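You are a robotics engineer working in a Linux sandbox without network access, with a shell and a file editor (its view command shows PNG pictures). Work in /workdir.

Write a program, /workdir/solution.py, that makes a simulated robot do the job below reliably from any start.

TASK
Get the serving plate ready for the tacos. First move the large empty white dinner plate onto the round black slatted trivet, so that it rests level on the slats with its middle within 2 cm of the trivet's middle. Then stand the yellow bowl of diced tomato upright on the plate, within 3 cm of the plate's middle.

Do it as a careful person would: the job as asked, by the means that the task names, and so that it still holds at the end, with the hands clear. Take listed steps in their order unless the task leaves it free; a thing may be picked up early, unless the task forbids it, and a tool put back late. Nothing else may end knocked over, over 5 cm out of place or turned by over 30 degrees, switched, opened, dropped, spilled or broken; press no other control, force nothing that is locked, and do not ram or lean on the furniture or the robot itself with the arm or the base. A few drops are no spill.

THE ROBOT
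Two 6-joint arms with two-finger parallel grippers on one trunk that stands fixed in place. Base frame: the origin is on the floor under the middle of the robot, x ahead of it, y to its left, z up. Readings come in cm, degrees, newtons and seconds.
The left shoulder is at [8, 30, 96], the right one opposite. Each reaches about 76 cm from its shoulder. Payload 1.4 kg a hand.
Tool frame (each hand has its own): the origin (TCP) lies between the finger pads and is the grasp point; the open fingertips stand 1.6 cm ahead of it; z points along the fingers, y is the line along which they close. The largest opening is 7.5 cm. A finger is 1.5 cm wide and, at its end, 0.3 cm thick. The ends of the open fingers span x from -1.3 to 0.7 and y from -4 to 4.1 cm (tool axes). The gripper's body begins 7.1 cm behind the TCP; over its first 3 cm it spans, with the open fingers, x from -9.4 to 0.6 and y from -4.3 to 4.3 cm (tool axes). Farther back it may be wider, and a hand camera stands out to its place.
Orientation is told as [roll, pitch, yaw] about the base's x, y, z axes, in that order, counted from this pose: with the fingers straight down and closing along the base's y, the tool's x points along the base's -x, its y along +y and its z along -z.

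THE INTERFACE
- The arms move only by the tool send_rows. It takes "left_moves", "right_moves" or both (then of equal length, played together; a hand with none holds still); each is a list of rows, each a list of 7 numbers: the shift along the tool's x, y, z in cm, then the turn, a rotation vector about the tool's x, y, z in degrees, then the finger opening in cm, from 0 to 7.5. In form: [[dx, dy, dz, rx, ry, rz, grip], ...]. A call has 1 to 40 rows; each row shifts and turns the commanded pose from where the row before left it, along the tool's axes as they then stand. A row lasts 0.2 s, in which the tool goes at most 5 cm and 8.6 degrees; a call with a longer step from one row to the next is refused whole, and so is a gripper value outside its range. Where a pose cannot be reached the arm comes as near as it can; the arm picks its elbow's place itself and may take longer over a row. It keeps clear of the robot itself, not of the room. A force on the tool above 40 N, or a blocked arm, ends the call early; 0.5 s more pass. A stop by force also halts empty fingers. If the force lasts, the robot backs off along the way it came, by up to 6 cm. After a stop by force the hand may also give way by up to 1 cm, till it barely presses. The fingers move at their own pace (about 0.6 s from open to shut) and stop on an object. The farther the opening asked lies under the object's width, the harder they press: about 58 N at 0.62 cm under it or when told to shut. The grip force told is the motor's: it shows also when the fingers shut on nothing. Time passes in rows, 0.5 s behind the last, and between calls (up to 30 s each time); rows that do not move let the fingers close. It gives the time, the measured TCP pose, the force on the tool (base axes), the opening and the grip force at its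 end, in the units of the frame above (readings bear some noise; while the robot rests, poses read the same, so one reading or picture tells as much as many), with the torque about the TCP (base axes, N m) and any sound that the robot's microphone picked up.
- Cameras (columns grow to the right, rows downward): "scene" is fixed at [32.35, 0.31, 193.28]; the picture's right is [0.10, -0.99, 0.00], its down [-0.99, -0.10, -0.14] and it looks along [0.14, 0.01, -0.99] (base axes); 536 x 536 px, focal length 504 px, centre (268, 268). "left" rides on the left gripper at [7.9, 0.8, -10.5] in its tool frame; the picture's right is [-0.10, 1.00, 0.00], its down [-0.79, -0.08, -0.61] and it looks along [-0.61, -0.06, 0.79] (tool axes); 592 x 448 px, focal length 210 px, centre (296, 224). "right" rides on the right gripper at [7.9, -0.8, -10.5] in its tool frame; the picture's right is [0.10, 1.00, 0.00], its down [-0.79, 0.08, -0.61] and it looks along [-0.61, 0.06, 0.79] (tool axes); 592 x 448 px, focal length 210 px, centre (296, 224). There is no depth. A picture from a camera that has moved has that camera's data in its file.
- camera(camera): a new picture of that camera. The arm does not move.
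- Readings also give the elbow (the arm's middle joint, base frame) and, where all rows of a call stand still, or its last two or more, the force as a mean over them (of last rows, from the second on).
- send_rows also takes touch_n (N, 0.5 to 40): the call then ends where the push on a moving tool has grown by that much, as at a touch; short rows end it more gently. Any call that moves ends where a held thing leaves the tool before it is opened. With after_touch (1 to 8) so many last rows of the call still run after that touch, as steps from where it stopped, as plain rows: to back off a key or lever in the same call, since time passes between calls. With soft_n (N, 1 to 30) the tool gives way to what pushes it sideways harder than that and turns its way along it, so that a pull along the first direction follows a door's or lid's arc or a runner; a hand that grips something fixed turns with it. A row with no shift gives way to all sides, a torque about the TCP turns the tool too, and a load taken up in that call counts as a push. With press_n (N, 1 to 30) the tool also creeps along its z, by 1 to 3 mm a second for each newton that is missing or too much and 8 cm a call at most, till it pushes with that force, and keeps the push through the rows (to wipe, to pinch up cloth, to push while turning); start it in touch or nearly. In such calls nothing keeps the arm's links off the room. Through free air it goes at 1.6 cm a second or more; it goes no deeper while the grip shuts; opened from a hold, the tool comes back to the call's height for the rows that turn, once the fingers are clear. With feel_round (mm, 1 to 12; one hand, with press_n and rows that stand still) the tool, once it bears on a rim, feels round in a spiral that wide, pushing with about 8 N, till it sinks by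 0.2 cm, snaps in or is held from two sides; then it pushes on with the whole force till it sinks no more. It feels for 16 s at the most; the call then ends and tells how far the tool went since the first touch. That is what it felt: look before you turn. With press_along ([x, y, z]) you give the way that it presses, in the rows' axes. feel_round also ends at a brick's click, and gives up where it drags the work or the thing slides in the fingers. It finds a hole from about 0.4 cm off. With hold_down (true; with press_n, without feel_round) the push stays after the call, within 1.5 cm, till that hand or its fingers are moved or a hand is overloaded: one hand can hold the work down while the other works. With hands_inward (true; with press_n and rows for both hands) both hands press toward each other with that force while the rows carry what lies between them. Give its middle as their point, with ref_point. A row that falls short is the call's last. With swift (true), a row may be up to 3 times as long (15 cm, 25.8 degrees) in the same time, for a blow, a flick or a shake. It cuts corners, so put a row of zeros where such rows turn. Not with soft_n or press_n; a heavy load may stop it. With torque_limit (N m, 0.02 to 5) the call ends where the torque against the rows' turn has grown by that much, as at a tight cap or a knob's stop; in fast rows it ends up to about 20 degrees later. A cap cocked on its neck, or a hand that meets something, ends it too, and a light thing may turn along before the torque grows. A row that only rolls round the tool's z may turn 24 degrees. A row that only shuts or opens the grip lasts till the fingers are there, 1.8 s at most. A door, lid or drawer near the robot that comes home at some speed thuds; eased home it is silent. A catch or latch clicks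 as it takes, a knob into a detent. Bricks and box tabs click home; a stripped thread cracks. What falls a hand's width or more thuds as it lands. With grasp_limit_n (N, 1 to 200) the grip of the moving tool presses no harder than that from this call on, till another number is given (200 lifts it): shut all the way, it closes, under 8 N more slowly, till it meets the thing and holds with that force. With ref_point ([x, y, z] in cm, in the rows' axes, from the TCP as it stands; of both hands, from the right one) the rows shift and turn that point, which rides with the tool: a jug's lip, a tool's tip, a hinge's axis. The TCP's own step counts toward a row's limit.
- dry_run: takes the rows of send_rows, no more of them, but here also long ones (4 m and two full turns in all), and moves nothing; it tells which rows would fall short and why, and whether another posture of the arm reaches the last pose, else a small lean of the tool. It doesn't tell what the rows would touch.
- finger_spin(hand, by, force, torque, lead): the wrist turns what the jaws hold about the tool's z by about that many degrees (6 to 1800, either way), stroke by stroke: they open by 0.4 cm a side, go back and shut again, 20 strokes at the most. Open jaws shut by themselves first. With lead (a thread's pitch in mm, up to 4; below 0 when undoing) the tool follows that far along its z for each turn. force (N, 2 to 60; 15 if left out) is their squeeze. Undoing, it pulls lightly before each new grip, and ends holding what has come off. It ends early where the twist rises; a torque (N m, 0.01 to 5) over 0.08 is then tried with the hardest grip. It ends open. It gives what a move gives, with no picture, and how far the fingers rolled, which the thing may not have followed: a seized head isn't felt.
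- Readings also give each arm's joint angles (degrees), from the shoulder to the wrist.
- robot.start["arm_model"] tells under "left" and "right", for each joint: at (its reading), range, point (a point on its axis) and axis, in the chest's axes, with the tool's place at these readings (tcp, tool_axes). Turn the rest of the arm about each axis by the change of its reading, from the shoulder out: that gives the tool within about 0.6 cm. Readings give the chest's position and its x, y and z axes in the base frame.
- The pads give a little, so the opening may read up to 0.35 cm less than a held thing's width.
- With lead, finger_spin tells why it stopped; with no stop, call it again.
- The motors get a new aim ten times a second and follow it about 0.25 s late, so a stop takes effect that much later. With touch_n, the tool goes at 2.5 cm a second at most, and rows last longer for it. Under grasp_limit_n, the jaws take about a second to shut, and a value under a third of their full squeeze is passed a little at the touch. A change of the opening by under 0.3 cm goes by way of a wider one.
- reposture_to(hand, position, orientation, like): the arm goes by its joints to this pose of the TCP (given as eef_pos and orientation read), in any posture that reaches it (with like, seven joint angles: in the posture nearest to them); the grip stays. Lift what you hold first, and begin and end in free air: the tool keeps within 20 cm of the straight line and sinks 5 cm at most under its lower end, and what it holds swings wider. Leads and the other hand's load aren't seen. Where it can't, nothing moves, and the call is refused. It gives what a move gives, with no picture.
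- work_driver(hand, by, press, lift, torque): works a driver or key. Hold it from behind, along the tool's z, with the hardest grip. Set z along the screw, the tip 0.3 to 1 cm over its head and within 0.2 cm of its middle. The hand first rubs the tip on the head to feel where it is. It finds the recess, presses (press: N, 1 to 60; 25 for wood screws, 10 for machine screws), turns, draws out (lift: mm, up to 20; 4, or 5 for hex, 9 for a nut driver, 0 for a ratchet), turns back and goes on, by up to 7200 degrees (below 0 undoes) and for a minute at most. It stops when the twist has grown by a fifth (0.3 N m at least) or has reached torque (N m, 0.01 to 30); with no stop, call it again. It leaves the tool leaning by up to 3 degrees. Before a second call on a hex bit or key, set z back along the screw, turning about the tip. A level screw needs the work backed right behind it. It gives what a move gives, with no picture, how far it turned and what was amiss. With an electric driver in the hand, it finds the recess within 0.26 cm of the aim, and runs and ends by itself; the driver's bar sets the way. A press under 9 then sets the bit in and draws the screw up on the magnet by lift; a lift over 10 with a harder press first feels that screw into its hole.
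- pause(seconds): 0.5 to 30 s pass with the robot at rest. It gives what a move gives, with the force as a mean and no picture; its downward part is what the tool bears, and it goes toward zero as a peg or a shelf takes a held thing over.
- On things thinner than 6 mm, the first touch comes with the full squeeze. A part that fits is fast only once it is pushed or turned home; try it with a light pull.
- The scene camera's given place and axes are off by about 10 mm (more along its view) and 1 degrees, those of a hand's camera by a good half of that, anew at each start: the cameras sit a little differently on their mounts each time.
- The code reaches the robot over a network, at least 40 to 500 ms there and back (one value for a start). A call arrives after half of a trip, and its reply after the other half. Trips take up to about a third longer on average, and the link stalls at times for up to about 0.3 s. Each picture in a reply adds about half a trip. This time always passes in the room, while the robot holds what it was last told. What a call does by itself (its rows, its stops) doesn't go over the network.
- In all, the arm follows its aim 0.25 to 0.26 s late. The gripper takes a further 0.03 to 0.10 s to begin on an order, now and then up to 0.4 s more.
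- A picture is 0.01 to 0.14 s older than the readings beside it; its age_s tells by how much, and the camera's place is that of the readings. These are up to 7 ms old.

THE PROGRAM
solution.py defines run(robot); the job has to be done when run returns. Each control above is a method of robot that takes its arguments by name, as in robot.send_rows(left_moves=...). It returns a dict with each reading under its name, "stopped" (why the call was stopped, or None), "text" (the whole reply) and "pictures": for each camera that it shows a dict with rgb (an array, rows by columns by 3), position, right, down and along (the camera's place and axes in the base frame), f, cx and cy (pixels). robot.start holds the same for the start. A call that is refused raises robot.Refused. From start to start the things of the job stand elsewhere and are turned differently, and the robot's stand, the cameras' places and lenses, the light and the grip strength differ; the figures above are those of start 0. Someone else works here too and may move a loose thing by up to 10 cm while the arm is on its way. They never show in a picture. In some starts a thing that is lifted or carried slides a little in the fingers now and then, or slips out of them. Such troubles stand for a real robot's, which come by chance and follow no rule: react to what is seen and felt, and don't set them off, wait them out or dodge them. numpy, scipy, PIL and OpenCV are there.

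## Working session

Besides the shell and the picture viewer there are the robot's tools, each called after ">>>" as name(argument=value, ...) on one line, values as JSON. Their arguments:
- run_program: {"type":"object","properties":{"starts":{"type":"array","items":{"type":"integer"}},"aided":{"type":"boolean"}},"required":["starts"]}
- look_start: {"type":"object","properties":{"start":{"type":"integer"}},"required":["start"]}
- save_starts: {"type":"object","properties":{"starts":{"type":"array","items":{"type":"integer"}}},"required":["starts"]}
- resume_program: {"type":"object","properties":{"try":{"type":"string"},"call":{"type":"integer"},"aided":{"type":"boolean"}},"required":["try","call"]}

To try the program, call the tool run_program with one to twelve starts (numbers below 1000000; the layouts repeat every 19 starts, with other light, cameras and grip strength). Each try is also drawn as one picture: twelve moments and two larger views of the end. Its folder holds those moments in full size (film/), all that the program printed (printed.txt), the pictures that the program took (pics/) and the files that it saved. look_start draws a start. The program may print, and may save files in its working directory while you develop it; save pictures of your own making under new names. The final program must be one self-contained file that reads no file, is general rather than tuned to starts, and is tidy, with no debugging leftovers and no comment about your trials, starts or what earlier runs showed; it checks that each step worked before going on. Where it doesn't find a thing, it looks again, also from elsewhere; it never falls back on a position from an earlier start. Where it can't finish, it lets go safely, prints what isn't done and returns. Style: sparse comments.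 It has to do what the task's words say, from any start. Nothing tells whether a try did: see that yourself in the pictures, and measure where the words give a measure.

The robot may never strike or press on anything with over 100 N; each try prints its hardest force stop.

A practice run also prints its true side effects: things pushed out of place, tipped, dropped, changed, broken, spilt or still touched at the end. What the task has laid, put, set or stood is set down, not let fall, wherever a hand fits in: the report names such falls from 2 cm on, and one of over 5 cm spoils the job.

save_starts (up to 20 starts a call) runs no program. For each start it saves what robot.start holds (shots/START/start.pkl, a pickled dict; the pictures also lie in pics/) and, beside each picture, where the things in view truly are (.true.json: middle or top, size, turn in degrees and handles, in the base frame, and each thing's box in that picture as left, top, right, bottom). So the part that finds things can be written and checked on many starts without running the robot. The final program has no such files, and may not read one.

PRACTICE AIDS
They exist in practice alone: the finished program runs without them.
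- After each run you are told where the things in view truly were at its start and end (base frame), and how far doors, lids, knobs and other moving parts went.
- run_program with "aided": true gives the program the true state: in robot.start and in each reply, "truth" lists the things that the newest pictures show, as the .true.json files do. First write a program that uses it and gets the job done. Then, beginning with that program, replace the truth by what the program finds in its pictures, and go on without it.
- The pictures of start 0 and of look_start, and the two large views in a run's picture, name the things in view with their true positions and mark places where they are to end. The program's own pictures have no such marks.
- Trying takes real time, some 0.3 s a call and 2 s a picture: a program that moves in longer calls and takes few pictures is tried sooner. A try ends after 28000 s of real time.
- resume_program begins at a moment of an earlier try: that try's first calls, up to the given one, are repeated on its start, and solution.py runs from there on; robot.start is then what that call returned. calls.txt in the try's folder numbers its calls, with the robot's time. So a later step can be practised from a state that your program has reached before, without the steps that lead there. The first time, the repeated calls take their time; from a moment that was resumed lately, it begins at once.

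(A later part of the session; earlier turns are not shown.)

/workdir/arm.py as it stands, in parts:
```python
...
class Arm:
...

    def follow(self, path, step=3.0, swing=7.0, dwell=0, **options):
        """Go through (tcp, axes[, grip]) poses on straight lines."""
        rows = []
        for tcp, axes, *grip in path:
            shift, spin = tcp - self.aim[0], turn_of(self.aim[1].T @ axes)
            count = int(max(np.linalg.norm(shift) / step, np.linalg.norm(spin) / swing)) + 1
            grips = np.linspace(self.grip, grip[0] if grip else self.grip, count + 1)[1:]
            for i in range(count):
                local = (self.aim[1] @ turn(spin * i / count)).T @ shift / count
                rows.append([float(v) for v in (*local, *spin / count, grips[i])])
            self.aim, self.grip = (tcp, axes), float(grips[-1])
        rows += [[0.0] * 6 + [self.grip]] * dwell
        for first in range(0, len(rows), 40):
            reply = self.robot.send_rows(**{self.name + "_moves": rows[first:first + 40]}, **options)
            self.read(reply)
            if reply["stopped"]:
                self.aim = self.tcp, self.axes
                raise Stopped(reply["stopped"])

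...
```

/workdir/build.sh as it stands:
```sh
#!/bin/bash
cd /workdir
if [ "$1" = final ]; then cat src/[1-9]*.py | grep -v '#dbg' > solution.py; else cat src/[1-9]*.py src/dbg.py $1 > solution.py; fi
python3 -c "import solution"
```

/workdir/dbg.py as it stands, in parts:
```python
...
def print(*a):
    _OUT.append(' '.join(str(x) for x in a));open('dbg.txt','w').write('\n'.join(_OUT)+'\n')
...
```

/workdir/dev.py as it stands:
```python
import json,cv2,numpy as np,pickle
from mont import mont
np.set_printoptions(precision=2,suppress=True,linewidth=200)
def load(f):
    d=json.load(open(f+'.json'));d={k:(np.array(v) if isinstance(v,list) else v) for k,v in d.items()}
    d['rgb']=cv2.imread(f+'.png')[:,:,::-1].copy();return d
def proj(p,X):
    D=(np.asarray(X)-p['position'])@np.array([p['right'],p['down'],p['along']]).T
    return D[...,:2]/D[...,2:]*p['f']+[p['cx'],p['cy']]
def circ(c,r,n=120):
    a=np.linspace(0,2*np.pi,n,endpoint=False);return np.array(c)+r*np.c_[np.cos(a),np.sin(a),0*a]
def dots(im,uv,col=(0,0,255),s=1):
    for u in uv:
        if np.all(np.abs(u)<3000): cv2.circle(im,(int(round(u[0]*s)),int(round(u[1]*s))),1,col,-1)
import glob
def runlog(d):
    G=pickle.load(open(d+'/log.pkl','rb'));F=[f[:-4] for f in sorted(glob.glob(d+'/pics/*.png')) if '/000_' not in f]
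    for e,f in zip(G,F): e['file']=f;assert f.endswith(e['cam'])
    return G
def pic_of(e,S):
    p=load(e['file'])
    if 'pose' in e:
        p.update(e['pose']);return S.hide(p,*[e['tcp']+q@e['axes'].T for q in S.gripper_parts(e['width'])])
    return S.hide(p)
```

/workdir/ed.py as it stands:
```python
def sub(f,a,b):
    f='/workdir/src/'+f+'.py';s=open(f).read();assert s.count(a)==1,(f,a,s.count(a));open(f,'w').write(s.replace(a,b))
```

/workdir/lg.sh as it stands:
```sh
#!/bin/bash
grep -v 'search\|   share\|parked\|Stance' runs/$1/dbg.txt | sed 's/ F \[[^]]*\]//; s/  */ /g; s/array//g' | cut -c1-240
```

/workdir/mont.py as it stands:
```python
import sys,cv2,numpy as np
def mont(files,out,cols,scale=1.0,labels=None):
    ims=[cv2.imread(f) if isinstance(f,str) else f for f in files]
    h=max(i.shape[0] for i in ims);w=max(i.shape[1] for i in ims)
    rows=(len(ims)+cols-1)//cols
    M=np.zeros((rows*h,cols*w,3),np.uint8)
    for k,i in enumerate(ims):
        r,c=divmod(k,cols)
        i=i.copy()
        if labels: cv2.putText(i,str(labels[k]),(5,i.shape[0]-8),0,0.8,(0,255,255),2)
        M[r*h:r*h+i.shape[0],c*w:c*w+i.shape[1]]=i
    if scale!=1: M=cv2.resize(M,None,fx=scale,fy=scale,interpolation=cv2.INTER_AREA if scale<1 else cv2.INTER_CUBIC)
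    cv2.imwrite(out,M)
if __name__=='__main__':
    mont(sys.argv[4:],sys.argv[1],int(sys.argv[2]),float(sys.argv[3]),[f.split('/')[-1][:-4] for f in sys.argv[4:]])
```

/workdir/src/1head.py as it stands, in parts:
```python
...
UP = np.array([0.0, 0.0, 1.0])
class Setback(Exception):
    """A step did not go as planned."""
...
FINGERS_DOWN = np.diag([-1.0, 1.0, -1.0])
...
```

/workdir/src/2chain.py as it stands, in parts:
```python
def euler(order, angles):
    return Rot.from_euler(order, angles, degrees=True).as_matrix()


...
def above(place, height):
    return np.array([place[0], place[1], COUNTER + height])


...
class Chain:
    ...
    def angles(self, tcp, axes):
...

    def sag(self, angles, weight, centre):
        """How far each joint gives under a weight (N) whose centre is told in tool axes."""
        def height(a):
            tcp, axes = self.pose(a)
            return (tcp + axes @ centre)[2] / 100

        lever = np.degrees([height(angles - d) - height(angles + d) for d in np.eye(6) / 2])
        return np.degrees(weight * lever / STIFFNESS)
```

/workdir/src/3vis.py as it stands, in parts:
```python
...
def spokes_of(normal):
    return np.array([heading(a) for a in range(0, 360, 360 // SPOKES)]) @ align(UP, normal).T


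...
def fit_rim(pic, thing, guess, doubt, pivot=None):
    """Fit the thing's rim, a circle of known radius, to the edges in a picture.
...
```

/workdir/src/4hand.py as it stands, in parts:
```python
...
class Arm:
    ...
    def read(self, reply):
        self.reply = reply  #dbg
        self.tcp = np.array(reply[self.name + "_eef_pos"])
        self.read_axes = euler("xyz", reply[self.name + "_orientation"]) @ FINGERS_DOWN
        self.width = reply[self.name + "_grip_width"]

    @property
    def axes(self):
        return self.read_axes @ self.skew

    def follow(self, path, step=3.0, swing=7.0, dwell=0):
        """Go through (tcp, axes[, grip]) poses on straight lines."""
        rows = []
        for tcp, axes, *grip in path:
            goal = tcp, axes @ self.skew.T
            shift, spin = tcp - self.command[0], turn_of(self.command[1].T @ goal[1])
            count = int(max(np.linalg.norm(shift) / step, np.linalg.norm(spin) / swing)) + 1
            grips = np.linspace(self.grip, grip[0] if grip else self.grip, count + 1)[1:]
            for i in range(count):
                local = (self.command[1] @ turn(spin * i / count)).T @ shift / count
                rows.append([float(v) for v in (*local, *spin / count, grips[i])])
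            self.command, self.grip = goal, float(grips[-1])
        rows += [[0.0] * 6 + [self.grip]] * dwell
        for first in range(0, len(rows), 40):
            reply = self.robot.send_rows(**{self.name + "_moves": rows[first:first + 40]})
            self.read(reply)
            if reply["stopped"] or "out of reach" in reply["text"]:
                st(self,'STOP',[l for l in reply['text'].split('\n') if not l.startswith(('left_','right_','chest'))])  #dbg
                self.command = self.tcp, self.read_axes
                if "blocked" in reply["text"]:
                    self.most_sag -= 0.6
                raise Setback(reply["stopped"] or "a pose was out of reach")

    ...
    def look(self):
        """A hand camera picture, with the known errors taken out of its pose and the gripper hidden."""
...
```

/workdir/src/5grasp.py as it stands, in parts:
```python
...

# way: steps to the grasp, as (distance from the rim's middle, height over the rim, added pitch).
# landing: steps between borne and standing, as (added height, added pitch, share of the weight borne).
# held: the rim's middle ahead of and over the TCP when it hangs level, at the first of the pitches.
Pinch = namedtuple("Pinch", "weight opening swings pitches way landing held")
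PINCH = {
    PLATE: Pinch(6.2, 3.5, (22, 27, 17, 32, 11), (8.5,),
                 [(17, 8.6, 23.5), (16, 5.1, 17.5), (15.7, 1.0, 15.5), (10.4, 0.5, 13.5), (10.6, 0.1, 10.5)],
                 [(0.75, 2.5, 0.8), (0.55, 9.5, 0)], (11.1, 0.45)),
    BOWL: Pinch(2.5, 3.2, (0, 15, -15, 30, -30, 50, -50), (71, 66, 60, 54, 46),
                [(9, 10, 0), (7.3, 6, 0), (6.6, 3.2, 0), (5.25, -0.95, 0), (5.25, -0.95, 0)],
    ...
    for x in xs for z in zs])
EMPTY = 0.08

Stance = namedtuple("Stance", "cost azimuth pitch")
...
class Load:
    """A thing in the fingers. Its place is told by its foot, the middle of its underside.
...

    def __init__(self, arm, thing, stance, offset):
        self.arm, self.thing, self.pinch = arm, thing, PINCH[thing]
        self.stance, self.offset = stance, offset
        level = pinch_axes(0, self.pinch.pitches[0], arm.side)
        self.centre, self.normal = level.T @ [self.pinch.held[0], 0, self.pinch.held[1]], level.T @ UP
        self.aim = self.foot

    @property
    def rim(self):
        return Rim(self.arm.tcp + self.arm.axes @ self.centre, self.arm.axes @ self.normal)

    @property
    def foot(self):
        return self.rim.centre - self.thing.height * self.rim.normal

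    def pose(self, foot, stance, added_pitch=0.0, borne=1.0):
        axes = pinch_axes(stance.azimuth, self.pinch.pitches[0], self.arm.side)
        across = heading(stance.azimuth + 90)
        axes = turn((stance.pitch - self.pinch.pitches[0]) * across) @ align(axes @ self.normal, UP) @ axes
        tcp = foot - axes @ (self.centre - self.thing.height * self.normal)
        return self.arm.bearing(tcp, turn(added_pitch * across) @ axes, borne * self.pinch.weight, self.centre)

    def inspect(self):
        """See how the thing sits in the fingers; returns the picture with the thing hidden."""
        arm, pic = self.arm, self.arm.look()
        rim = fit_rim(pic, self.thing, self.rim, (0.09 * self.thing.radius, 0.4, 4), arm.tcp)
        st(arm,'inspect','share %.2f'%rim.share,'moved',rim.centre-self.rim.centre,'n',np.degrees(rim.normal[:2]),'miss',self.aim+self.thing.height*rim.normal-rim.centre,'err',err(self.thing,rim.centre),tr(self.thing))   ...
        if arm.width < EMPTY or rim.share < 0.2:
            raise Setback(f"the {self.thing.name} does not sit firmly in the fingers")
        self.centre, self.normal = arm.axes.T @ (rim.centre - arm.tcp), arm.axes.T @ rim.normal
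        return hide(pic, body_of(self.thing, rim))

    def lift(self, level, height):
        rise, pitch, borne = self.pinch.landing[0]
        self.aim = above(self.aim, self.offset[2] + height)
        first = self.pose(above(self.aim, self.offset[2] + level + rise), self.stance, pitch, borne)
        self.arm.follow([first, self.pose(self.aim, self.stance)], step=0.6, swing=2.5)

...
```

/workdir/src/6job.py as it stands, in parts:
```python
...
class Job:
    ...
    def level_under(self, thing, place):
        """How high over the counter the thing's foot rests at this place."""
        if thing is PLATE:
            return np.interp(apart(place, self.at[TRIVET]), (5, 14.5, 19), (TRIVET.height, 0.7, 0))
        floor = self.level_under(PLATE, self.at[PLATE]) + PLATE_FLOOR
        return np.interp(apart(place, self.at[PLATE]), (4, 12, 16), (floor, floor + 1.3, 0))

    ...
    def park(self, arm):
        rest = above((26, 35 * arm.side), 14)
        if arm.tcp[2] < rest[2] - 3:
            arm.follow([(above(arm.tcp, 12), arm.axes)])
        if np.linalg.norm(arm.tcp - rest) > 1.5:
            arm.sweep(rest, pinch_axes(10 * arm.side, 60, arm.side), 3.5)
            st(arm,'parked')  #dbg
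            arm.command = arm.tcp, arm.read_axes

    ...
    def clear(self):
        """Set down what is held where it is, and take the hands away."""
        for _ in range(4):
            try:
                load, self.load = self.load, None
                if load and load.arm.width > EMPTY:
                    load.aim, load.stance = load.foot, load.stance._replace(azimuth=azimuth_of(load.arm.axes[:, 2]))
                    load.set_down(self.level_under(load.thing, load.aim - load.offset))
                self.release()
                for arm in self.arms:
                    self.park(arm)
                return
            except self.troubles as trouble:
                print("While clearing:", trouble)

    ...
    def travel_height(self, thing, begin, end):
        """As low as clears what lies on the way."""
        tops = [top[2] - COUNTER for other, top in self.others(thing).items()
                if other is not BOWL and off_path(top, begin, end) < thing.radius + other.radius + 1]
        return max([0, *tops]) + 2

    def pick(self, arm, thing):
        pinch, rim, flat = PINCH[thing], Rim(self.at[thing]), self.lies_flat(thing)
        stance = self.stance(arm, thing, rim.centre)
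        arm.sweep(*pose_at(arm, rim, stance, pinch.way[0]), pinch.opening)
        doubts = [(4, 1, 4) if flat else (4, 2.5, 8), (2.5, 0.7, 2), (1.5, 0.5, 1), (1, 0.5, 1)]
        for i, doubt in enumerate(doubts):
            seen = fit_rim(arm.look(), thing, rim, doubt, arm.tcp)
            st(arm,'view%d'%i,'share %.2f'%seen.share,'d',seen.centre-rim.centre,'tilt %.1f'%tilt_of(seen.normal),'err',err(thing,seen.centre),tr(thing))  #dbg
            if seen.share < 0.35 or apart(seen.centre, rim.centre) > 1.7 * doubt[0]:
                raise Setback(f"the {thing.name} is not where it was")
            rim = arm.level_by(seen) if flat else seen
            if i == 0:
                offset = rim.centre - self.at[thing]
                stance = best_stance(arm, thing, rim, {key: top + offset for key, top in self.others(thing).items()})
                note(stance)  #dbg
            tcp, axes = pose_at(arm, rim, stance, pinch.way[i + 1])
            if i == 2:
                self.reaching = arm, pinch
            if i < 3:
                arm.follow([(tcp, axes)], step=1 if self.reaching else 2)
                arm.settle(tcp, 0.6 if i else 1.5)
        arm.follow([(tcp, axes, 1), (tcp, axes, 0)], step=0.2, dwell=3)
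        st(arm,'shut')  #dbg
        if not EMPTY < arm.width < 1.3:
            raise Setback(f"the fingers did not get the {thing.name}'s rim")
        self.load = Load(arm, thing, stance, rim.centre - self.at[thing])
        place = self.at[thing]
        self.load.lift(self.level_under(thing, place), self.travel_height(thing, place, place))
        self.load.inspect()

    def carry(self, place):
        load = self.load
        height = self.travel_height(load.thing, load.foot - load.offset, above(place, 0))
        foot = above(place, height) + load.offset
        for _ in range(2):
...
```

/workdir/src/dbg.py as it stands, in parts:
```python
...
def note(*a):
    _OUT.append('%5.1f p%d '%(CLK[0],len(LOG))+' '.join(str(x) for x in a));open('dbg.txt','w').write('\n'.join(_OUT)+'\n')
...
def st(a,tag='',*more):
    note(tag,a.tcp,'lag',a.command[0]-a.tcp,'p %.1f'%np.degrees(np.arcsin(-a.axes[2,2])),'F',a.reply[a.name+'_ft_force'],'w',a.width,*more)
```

View /workdir/a.png

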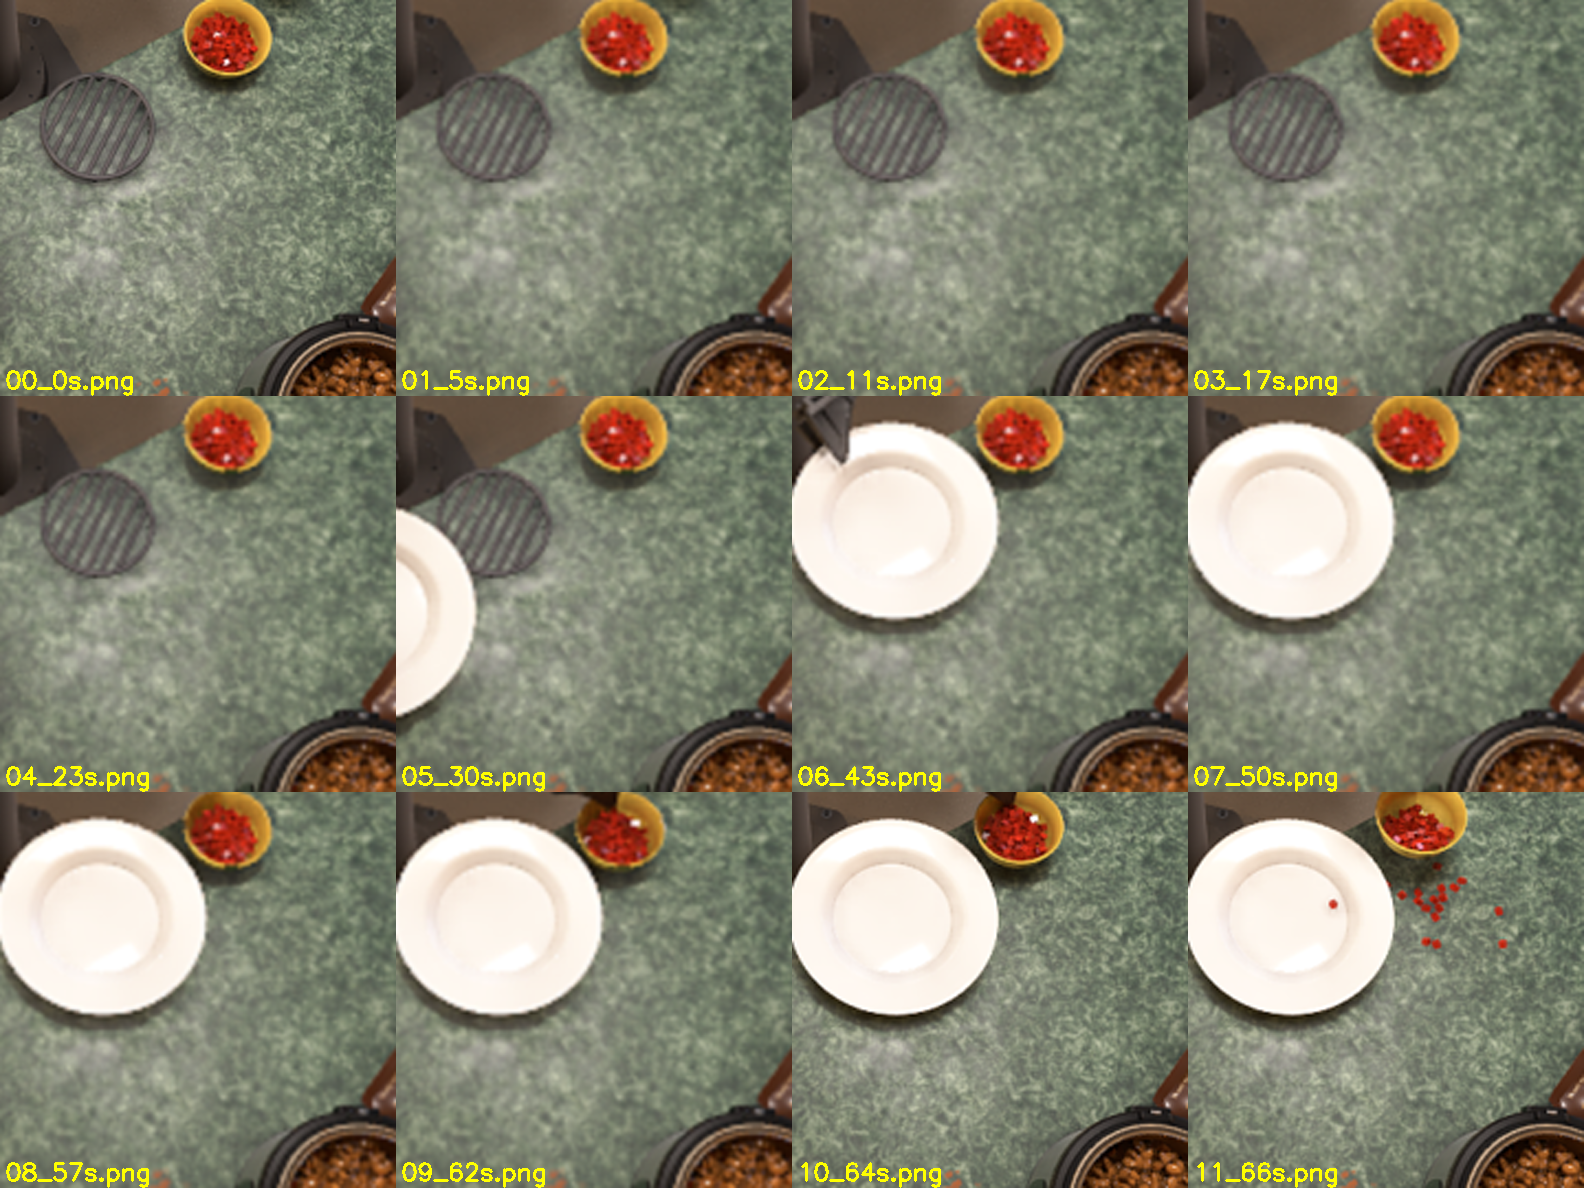

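```bash
cd /workdir; cat > t1.py <<'E'
def run(robot):
    R=euler("xyz",robot.start["left_orientation"])@FINGERS_DOWN
    d=R.T@UP*0.55
    def show(r):
        c=robot.camera(camera='left')
        print(r['clock'],r['left_eef_pos'],r['left_grip_width'],r['left_finger_force'],r['stopped'],[(t['centre'],t['tilt']) for t in c['truth'] if t['name']=='tomato bowl'])
    show(robot.send_rows(left_moves=[[0]*7]*2,grasp_limit_n=14))
    show(robot.send_rows(left_moves=[[*map(float,d),0,0,0,0]]*8))
    show(robot.send_rows(left_moves=[[0]*7]*2))
E
./build.sh t1.py
```

```text
(no output)
```

>>> resume_program(try="014_start2", call=49, aided=true)

```text
start 2: the program ran to its end; ended at 68 s after 6 calls; force stops 0; side effects: tomato bowl was let fall 3 cm into its place; picture: runs/016_start2/film.png
truly, at the start (base frame, cm): dinner plate middle [52.3, -35.3, 91.2], turned 73.0 degrees; trivet middle [47.5, -2.0, 90.8], turned 124.0 degrees; tomato bowl middle [46.1, 18.7, 92.6], turned 140.0 degrees; packet drawer middle [59.6, -38.9, 74.2], slid to 0.0 (shut 0.0, open 34.0); utensil drawer middle [59.6, 45.6, 74.2], slid to 0.0 (shut 0.0, open 34.0); linen drawer middle [59.6, 3.4, 74.2], slid to 0.0 (shut 0.0, open 34.0)
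truly, at the end (base frame, cm): dinner plate middle [48.0, -1.9, 92.8], turned 113.0 degrees; tomato bowl middle [46.7, 18.5, 92.6], turned 132.0 degrees; linen drawer middle [59.6, 3.4, 74.2], slid to 0.0 (shut 0.0, open 34.0); lid release button middle [83.5, 8.0, 102.8], slid to -0.0 (shut 0.0, open 0.4)
truly, parts that move: packet drawer slides from 0 (shut) to 340 (open) mm: 0 at the start, 0 to 0 on the way, 0 at the end; utensil drawer slides from 0 (shut) to 340 (open) mm: 0 at the start, 0 to 0 on the way, 0 at the end; linen drawer slides from 0 (shut) to 340 (open) mm: 0 at the start, 0 to 0 on the way, 0 at the end; lid release button slides from 0 (shut) to 4 (open) mm: -0 at the start, -0 to -0 on the way, -0 at the end
64.9 [41.37, 20.21, 95.62] 0.59 17.4 None [([46.2, 18.3, 94.0], 4)]
67.2 [42.0, 20.0, 100.66] 0.52 0.1 None [([46.7, 18.5, 92.6], 0)]
68.2 [42.04, 19.93, 100.69] 0.0 17.1 stopped in row 2 (left hand): the held thing left the tool; the commanded pose is now the measured one [([46.7, 18.5, 92.6], 0)]
```

```bash
cd /workdir; cat > t1.py <<'E'
def run(robot):
    R=euler("xyz",robot.start["left_orientation"])@FINGERS_DOWN
    d=R.T@UP*0.55
    def show(r,n=1):
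        print(r['clock'],r['left_eef_pos'],r['left_grip_width'],r['left_finger_force'],r['stopped'])
        for i in range(n):
            c=robot.camera(camera='left')
            print('   ',c.get('clock'),c.get('left_grip_width'),c.get('left_finger_force'),[(t['centre'],t['tilt']) for t in c['truth'] if t['name']=='tomato bowl'])
    for k in range(4): show(robot.send_rows(left_moves=[[*map(float,d),0,0,0,0]]*2),5)
E
./build.sh t1.py
```

```text
(no output)
```

>>> resume_program(try="014_start2", call=49, aided=true)

```text
start 2: the program ran to its end; ended at 70 s after 24 calls; force stops 0; side effects: spilled 5 ml or g; tomato bowl is still touched; something was spilt; picture: runs/017_start2/film.png
truly, at the start (base frame, cm): dinner plate middle [52.3, -35.3, 91.2], turned 73.0 degrees; trivet middle [47.5, -2.0, 90.8], turned 124.0 degrees; tomato bowl middle [46.1, 18.7, 92.6], turned 140.0 degrees; packet drawer middle [59.6, -38.9, 74.2], slid to 0.0 (shut 0.0, open 34.0); utensil drawer middle [59.6, 45.6, 74.2], slid to 0.0 (shut 0.0, open 34.0); linen drawer middle [59.6, 3.4, 74.2], slid to 0.0 (shut 0.0, open 34.0)
truly, at the end (base frame, cm): dinner plate middle [48.0, -1.9, 92.8], turned 113.0 degrees; tomato bowl middle [46.1, 18.3, 97.8], turned 132.0 degrees; linen drawer middle [59.6, 3.4, 74.2], slid to 0.0 (shut 0.0, open 34.0); lid release button middle [83.5, 8.0, 102.8], slid to -0.0 (shut 0.0, open 0.4)
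truly, parts that move: packet drawer slides from 0 (shut) to 340 (open) mm: 0 at the start, 0 to 0 on the way, 0 at the end; utensil drawer slides from 0 (shut) to 340 (open) mm: 0 at the start, 0 to 0 on the way, 0 at the end; linen drawer slides from 0 (shut) to 340 (open) mm: 0 at the start, 0 to 0 on the way, 0 at the end; lid release button slides from 0 (shut) to 4 (open) mm: -0 at the start, -0 to -0 on the way, -0 at the end
64.9 [41.39, 20.23, 96.62] 1.26 6.2 None
    None None None [([45.7, 18.4, 93.3], 15)]
    None None None [([45.8, 18.4, 93.3], 15)]
    None None None [([46.3, 18.2, 94.7], 2)]
    None None None [([46.3, 18.2, 94.7], 2)]
    None None None [([46.3, 18.2, 94.7], 2)]
66.4 [41.25, 20.26, 97.7] 0.55 51.0 None
    None None None [([46.2, 18.3, 95.6], 2)]
    None None None [([46.2, 18.3, 95.6], 2)]
    None None None [([46.2, 18.3, 95.6], 2)]
    None None None [([46.2, 18.3, 95.6], 2)]
    None None None [([46.2, 18.3, 95.6], 2)]
68.0 [41.18, 20.31, 98.74] 0.55 50.7 None
    None None None [([46.2, 18.3, 96.7], 2)]
    None None None [([46.2, 18.3, 96.7], 2)]
    None None None [([46.2, 18.3, 96.7], 2)]
    None None None [([46.2, 18.3, 96.7], 2)]
    None None None [([46.2, 18.3, 96.7], 2)]
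69.5 [41.11, 20.35, 99.88] 0.55 51.0 None
    None None None [([46.1, 18.3, 97.8], 2)]
    None None None [([46.1, 18.3, 97.8], 2)]
    None None None [([46.1, 18.3, 97.8], 2)]
    None None None [([46.1, 18.3, 97.8], 2)]
    None None None [([46.1, 18.3, 97.8], 2)]
```

```bash
cd /workdir; cat > t1.py <<'E'
def run(robot):
    R=euler("xyz",robot.start["left_orientation"])@FINGERS_DOWN
    d=R.T@UP*0.55
    def show(r,n=1):
        print(r['clock'],r['left_eef_pos'],r['left_grip_width'],r['left_finger_force'],r['stopped'])
        o=[]
        for i in range(n):
            c=robot.camera(camera='left')
            o+=[(t['centre'][2],t['tilt']) for t in c['truth'] if t['name']=='tomato bowl']
        print('   ',o)
    for k in range(3): show(robot.send_rows(left_moves=[[*map(float,d),0,0,0,0]]*2,grasp_limit_n=20),10 if k==0 else 2)
E
./build.sh t1.py
```

```text
(no output)
```

>>> resume_program(try="014_start2", call=49, aided=true)

```text
start 2: the program ran to its end; ended at 68 s after 17 calls; force stops 0; side effects: tomato bowl is still touched; picture: runs/018_start2/film.png
truly, at the start (base frame, cm): dinner plate middle [52.3, -35.3, 91.2], turned 73.0 degrees; trivet middle [47.5, -2.0, 90.8], turned 124.0 degrees; tomato bowl middle [46.1, 18.7, 92.6], turned 140.0 degrees; packet drawer middle [59.6, -38.9, 74.2], slid to 0.0 (shut 0.0, open 34.0); utensil drawer middle [59.6, 45.6, 74.2], slid to 0.0 (shut 0.0, open 34.0); linen drawer middle [59.6, 3.4, 74.2], slid to 0.0 (shut 0.0, open 34.0)
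truly, at the end (base frame, cm): dinner plate middle [48.0, -1.9, 92.8], turned 113.0 degrees; tomato bowl middle [46.2, 18.3, 96.6], turned 132.0 degrees; linen drawer middle [59.6, 3.4, 74.2], slid to 0.0 (shut 0.0, open 34.0); lid release button middle [83.5, 8.0, 102.8], slid to -0.0 (shut 0.0, open 0.4)
truly, parts that move: packet drawer slides from 0 (shut) to 340 (open) mm: 0 at the start, 0 to 0 on the way, 0 at the end; utensil drawer slides from 0 (shut) to 340 (open) mm: 0 at the start, 0 to 0 on the way, 0 at the end; linen drawer slides from 0 (shut) to 340 (open) mm: 0 at the start, 0 to 0 on the way, 0 at the end; lid release button slides from 0 (shut) to 4 (open) mm: -0 at the start, -0 to -0 on the way, -0 at the end
64.9 [41.39, 20.19, 96.63] 1.29 5.3 None
    [(93.3, 15), (93.3, 15), (93.6, 10), (93.9, 5), (94.4, 2), (94.7, 3), (94.6, 3), (94.6, 3), (94.6, 3), (94.6, 3)]
67.0 [41.27, 20.26, 97.65] 0.59 20.3 None
    [(95.5, 3), (95.5, 3)]
68.2 [41.14, 20.29, 98.68] 0.59 20.2 None
    [(96.5, 3), (96.6, 3)]
```

```bash
cd /workdir; cat > t1.py <<'E'
def run(robot):
    R=euler("xyz",robot.start["left_orientation"])@FINGERS_DOWN
    d=R.T@UP*1.8
    def show(r,n=1):
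        print(r['clock'],r['left_eef_pos'],r['left_grip_width'],r['left_finger_force'],r['stopped'])
        o=[]
        for i in range(n):
            c=robot.camera(camera='left')
            o+=[(t['centre'][2],t['tilt']) for t in c['truth'] if t['name']=='tomato bowl']
        print('   ',o)
    show(robot.send_rows(left_moves=[[*map(float,d),0,0,0,0]]*2,grasp_limit_n=30),12)
    show(robot.pause(seconds=0.5))
E
./build.sh t1.py
```

```text
(no output)
```

>>> resume_program(try="014_start2", call=49, aided=true)

```text
start 2: the program ran to its end; ended at 68 s after 15 calls; force stops 0; side effects: none; picture: runs/019_start2/film.png
truly, at the start (base frame, cm): dinner plate middle [52.3, -35.3, 91.2], turned 73.0 degrees; trivet middle [47.5, -2.0, 90.8], turned 124.0 degrees; tomato bowl middle [46.1, 18.7, 92.6], turned 140.0 degrees; packet drawer middle [59.6, -38.9, 74.2], slid to 0.0 (shut 0.0, open 34.0); utensil drawer middle [59.6, 45.6, 74.2], slid to 0.0 (shut 0.0, open 34.0); linen drawer middle [59.6, 3.4, 74.2], slid to 0.0 (shut 0.0, open 34.0)
truly, at the end (base frame, cm): dinner plate middle [48.0, -1.9, 92.8], turned 113.0 degrees; tomato bowl middle [46.2, 18.4, 92.6], turned 112.0 degrees; linen drawer middle [59.6, 3.4, 74.2], slid to 0.0 (shut 0.0, open 34.0); lid release button middle [83.5, 8.0, 102.8], slid to -0.0 (shut 0.0, open 0.4)
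truly, parts that move: packet drawer slides from 0 (shut) to 340 (open) mm: 0 at the start, 0 to 0 on the way, 0 at the end; utensil drawer slides from 0 (shut) to 340 (open) mm: 0 at the start, 0 to 0 on the way, 0 at the end; linen drawer slides from 0 (shut) to 340 (open) mm: 0 at the start, 0 to 0 on the way, 0 at the end; lid release button slides from 0 (shut) to 4 (open) mm: -0 at the start, -0 to -0 on the way, -0 at the end
65.0 [41.73, 20.13, 99.92] 0.59 0.1 None
    [(92.6, 0), (92.6, 0), (92.6, 0), (92.6, 0), (92.6, 0), (92.6, 0), (92.6, 0), (92.6, 0), (92.6, 0), (92.6, 0), (92.6, 0), (92.6, 0)]
67.4 [41.95, 20.06, 100.39] 0.0 13.1 None
    [(92.6, 0)]
```

```bash
cd /workdir; ./lg.sh 013_start4 | grep -n -A12 'route bowl' | head -24; python3 - <<'E'
from dev import *
G=runlog('runs/013_start4')
mont([G[i]['file']+'.png' for i in range(21,27)],'a.png',3,0.8,[str(i+1) for i in range(21,27)])
E
```

```text
21: 47.3 p17 route bowl 0.00 left None
22- 50.5 p18 view0 [ 40.73 28.18 104.78] lag [ 0.19 -0.09 0.27] p 71.5 w 3.2 share 0.93 d [ 0.83 -0.58 0.43] tilt 0.6 err [-0.06 0.72 0.36] ('B', [50.8, 26.3, 92.6], 0)
23- 52.2 p19 view1 [ 43.41 27.55 101.89] lag [ 0.09 -0.13 -0.35] p 71.1 w 3.2 share 0.84 d [ 0.1 -0.16 -0.13] tilt 0.3 err [0.08 0.47 0.28] ('B', [50.8, 26.3, 92.6], 0)
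24- 53.8 p20 view2 [44.25 27.19 99.12] lag [ 0.06 0. -0.29] p 71.4 w 3.2 share 0.83 d [-0.02 -0.08 -0.15] tilt 0.1 err [0.07 0.37 0.16] ('B', [50.8, 26.3, 92.6], 0)
25- 56.1 p21 view3 [45.46 26.95 95.16] lag [ 0.03 0.08 -0.32] p 71.2 w 3.2 share 0.80 d [-0.05 -0.01 -0.17] tilt 0.5 err [ 0.03 0.35 -0.01] ('B', [50.8, 26.3, 92.6], 0)
26- 58.2 p21 shut [45.42 27.02 94.78] lag [ 0.02 -0. -0.15] p 71.6 w 0.6
27- 59.9 p22 inspect [45.45 27.05 95.76] lag [0.99 0.01 1.45] p 71.9 w 0.6 share 0.71 moved [-0.1 -0.27 0.05] n [-3.21 -1.45] miss [-0.18 0.16 0.21] err [-0.07 0.38 0.14] ('B', [50.8, 26.0, 93.6], 3)
28- 61.9 p23 inspect [44.48 22.45 96.28] lag [ 0.68 -0.08 1.05] p 74.6 w 0.6 share 0.71 moved [-0.01 -0.01 -0.1 ] n [-0.71 0.2 ] miss [-0.28 0.05 0.04] err [0.16 0.39 0.11] ('B', [49.5, 20.8, 93.8], 0)
29- 68.7 p25 inspect [ 40.34 4.63 100.58] lag [ 0.42 -1.27 0.88] p 74.9 w 0.47 share 0.72 moved [ 0.81 0.66 -2.27] n [ 4.17 -13.28] miss [-0.8 -2.81 1.8 ] err [ 0.37 -0.29 0.31] ('B', [44.9, 2.2, 95.6], 15)
30- 68.7 p25 plate share 0.28 [-2.58 -3.7 1.74] [-0.15 9.59] [ 2.72 11.47 2.38] [ 0.37 -0.29 0.31]
31- 73.1 p26 inspect [ 36.84 0.74 100.59] lag [ 0.54 -0.67 1.69] p 62.8 w 0.47 share 0.79 moved [ 0.07 -0.17 0.01] n [-0.14 0.14] miss [-0.39 0.16 0.13] err [ 0.39 0.75 -0.41] ('B', [41.5, -3.4, 97.4], 8)
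32- 73.1 p26 plate share 0.09 [ 0.13 2.8 -1.24] [ 1.89 -3.04] [ 3.04 15.8 -0.04] [ 0.39 0.75 -0.41]
33- 74.6 p27 inspect [ 36.86 0.66 100.47] lag [ 0.45 -0.46 1. ] p 61.6 w 0.47 share 0.80 moved [-0.06 0.06 -0. ] n [-1.81 0.32] miss [-0.53 0.19 -0.69] err [ 0.28 0.84 -0.39] ('B', [41.6, -3.5, 97.4], 9)
--
86:190.2 p66 route bowl 0.00 right None
87-194.2 p67 view0 [ 48.62 -25.37 105.68] lag [ 0.39 0.08 -0.63] p 71.6 w 3.17 share 0.90 d [ 0.53 -2.63 -0.3 ] tilt 2.2 err [-0.21 -0.45 -0.38] ('B', [58.7, -26.5, 92.6], 0)
88-195.6 p68 view1 [ 51.09 -27.55 101.91] lag [ 0.23 -0.16 -0.99] p 71.4 w 3.17 share 0.84 d [-0.01 -0.03 -0.06] tilt 1.2 err [-0.1 -0.88 -0.26] ('B', [58.7, -26.5, 92.6], 0)
89-196.8 p68 settle [ 0.13 -0.12 -1.05]
90-197.8 p69 view2 [ 52.07 -27.44 98.35] lag [ 0.05 -0.22 -0.9 ] p 71.6 w 3.17 share 0.83 d [-0.03 0.1 -0.05] tilt 0.3 err [-0.12 -0.63 -0.29] ('B', [58.7, -26.5, 92.6], 0)
91-199.4 p69 settle [ 0.14 -0.19 -0.93]
92-200.3 p70 view3 [ 53.13 -27.3 94.59] lag [ 0.18 -0.24 -0.94] p 71.5 w 3.17 share 0.80 d [ 0.03 0.02 -0.09] tilt 0.3 err [-0.08 -0.59 -0.37] ('B', [58.7, -26.5, 92.6], 0)
93-202.8 p70 shut [ 53.01 -27.31 94.44] lag [ 0.22 -0.05 -0.15] p 72.0 w 0.57
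94-204.6 p71 inspect [ 52.92 -27.31 95.73] lag [ 1.06 -0.03 1.35] p 72.3 w 0.57 share 0.74 moved [-0.09 0.37 -0.05] n [-1.13 1.14] miss [ 0.08 -0.27 0.03] err [-0.08 -0.44 -0.32] ('B', [58.3, -26.2, 93.9], 1)
95-206.8 p72 inspect [ 49.83 -22.57 95.84] lag [0.97 0.16 1.3 ] p 73.6 w 0.57 share 0.73 moved [-0.03 -0.03 0.06] n [0.57 0.32] miss [ 0.07 0.13 -0.02] err [-0. -0.57 -0.17] ('B', [54.9, -20.4, 93.8], 1)
```

View /workdir/a.png

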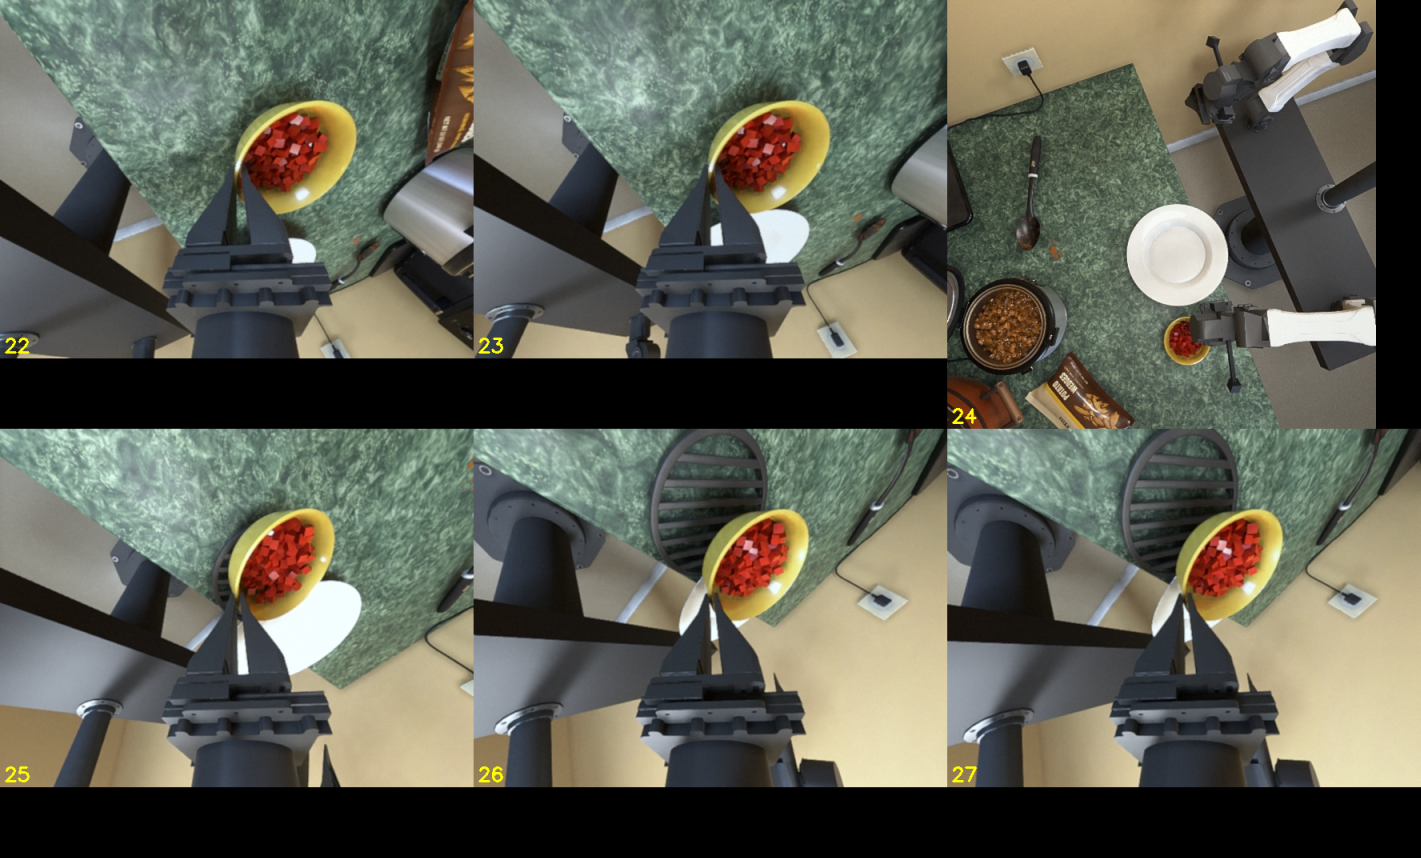

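```bash
cd /workdir; cat > e.py <<'E'
from ed import sub
sub('4hand','''        self.width = reply[self.name + "_grip_width"]
''','''        self.width, self.squeeze = reply[self.name + "_grip_width"], reply[self.name + "_finger_force"]
''')
sub('4hand','def follow(self, path, step=3.0, swing=7.0, dwell=0):','def follow(self, path, step=3.0, swing=7.0, dwell=0, **options):')
sub('4hand','''rows[first:first + 40]})''','''rows[first:first + 40]}, **options)''')
sub('5grasp','''"weight opening swings''','''"weight squeeze opening swings''')
sub('5grasp','Pinch(6.2, 3.5,','Pinch(6.2, 200, 3.5,')
sub('5grasp','Pinch(2.5, 3.2,','Pinch(2.5, 24, 3.2,')
sub('5grasp','''# way: steps''','''# squeeze: the most that the fingers may press; pressing hard would flick a tilted bowl upright.
# way: steps''')
sub('5grasp','''    def inspect(self):
        """See how the thing sits in the fingers; returns the picture with the thing hidden."""
        arm, pic = self.arm, self.arm.look()
        rim = fit_rim(pic, self.thing, self.rim, (0.09 * self.thing.radius, 0.4, 4), arm.tcp)
''','''    @property
    def bite(self):
        """How far the rim reaches in between the fingers, from their tips."""
        ring = self.centre + self.thing.radius * spokes_of(self.normal)
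        return 1.6 - ring[np.argmin(np.linalg.norm(ring, axis=1)), 2]

    def is_held(self):
        for _ in range(3):
            if self.arm.width > EMPTY and self.arm.squeeze < FIRM:
                st(self.arm,'LOOSE',self.arm.squeeze)  #dbg
                self.arm.follow([], dwell=3)
        return self.arm.width > EMPTY

    def inspect(self):
        """See how the thing sits in the fingers; returns the picture with the thing hidden."""
        if not self.is_held():
            raise Setback(f"the {self.thing.name} slipped out of the fingers")
        arm, pic = self.arm, self.arm.look()
        rim = fit_rim(pic, self.thing, self.rim, (0.09 * self.thing.radius, 0.4, 4), arm.tcp)
        if rim.share < 0.8 * self.share:
            rim = max(rim, fit_rim(pic, self.thing, self.rim, (2, 1.5, 10), arm.tcp), key=lambda fit: fit.share)
''')
sub('5grasp','''        if arm.width < EMPTY or rim.share < 0.2:
            raise Setback(f"the {self.thing.name} does not sit firmly in the fingers")
        self.centre, self.normal = arm.axes.T @ (rim.centre - arm.tcp), arm.axes.T @ rim.normal
''','''        if rim.share > 0.2:
            self.centre, self.normal = arm.axes.T @ (rim.centre - arm.tcp), arm.axes.T @ rim.normal
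            self.share = rim.share
        note('     bite %.2f'%self.bite)  #dbg
        if rim.share <= 0.2 or self.bite < 0.18 * self.thing.radius:
            raise Setback(f"the {self.thing.name} does not sit firmly in the fingers")
''')
sub('5grasp','''        self.aim = self.foot

    @property
    def rim''','''        self.aim, self.share = self.foot, 0.5

    @property
    def rim''')
sub('5grasp','EMPTY = 0.08\n','EMPTY, FIRM = 0.08, 18\n')
sub('6job','if load and load.arm.width > EMPTY:','if load and load.is_held():')
sub('6job','step=0.2, dwell=3)','step=0.2, dwell=3, grasp_limit_n=pinch.squeeze)')
sub('6job','''        if not EMPTY < arm.width < 1.3:
            raise Setback(f"the fingers did not get the {thing.name}'s rim")
        self.load = Load(arm, thing, stance, rim.centre - self.at[thing])
        place = self.at[thing]
        self.load.lift(self.level_under(thing, place), self.travel_height(thing, place, place))
        self.load.inspect()
''','''        place = self.at[thing]
        load = Load(arm, thing, stance, rim.centre - place)
        if not load.is_held() or arm.width > 1.3:
            raise Setback(f"the fingers did not get the {thing.name}'s rim")
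        self.load = load
        load.lift(self.level_under(thing, place), self.travel_height(thing, place, place))
        load.inspect()
''')
sub('6job','''            arm.follow([(above(arm.tcp, 12), arm.axes)])
''','''            tcp = above(arm.tcp, 12)
            arm.follow([(tcp, arm.chain.eased(tcp, arm.axes))])
''')
sub('2chain','''    def sag(self''','''    def eased(self, tcp, axes):
        """These axes, turned as far as needed to keep the joints off their limits."""
        return self.pose(np.clip(self.angles(tcp, axes), self.range[:, 0] + 6, self.range[:, 1] - 6))[1]

    def sag(self''')
E
python3 e.py; ./build.sh; sed -i "s/'search/'bite\\\\|search/" lg.sh; cat lg.sh
```

```text
#!/bin/bash
grep -v 'bite\|search\|   share\|parked\|Stance' runs/$1/dbg.txt | sed 's/ F \[[^]]*\]//; s/  */ /g; s/array//g' | cut -c1-240
```

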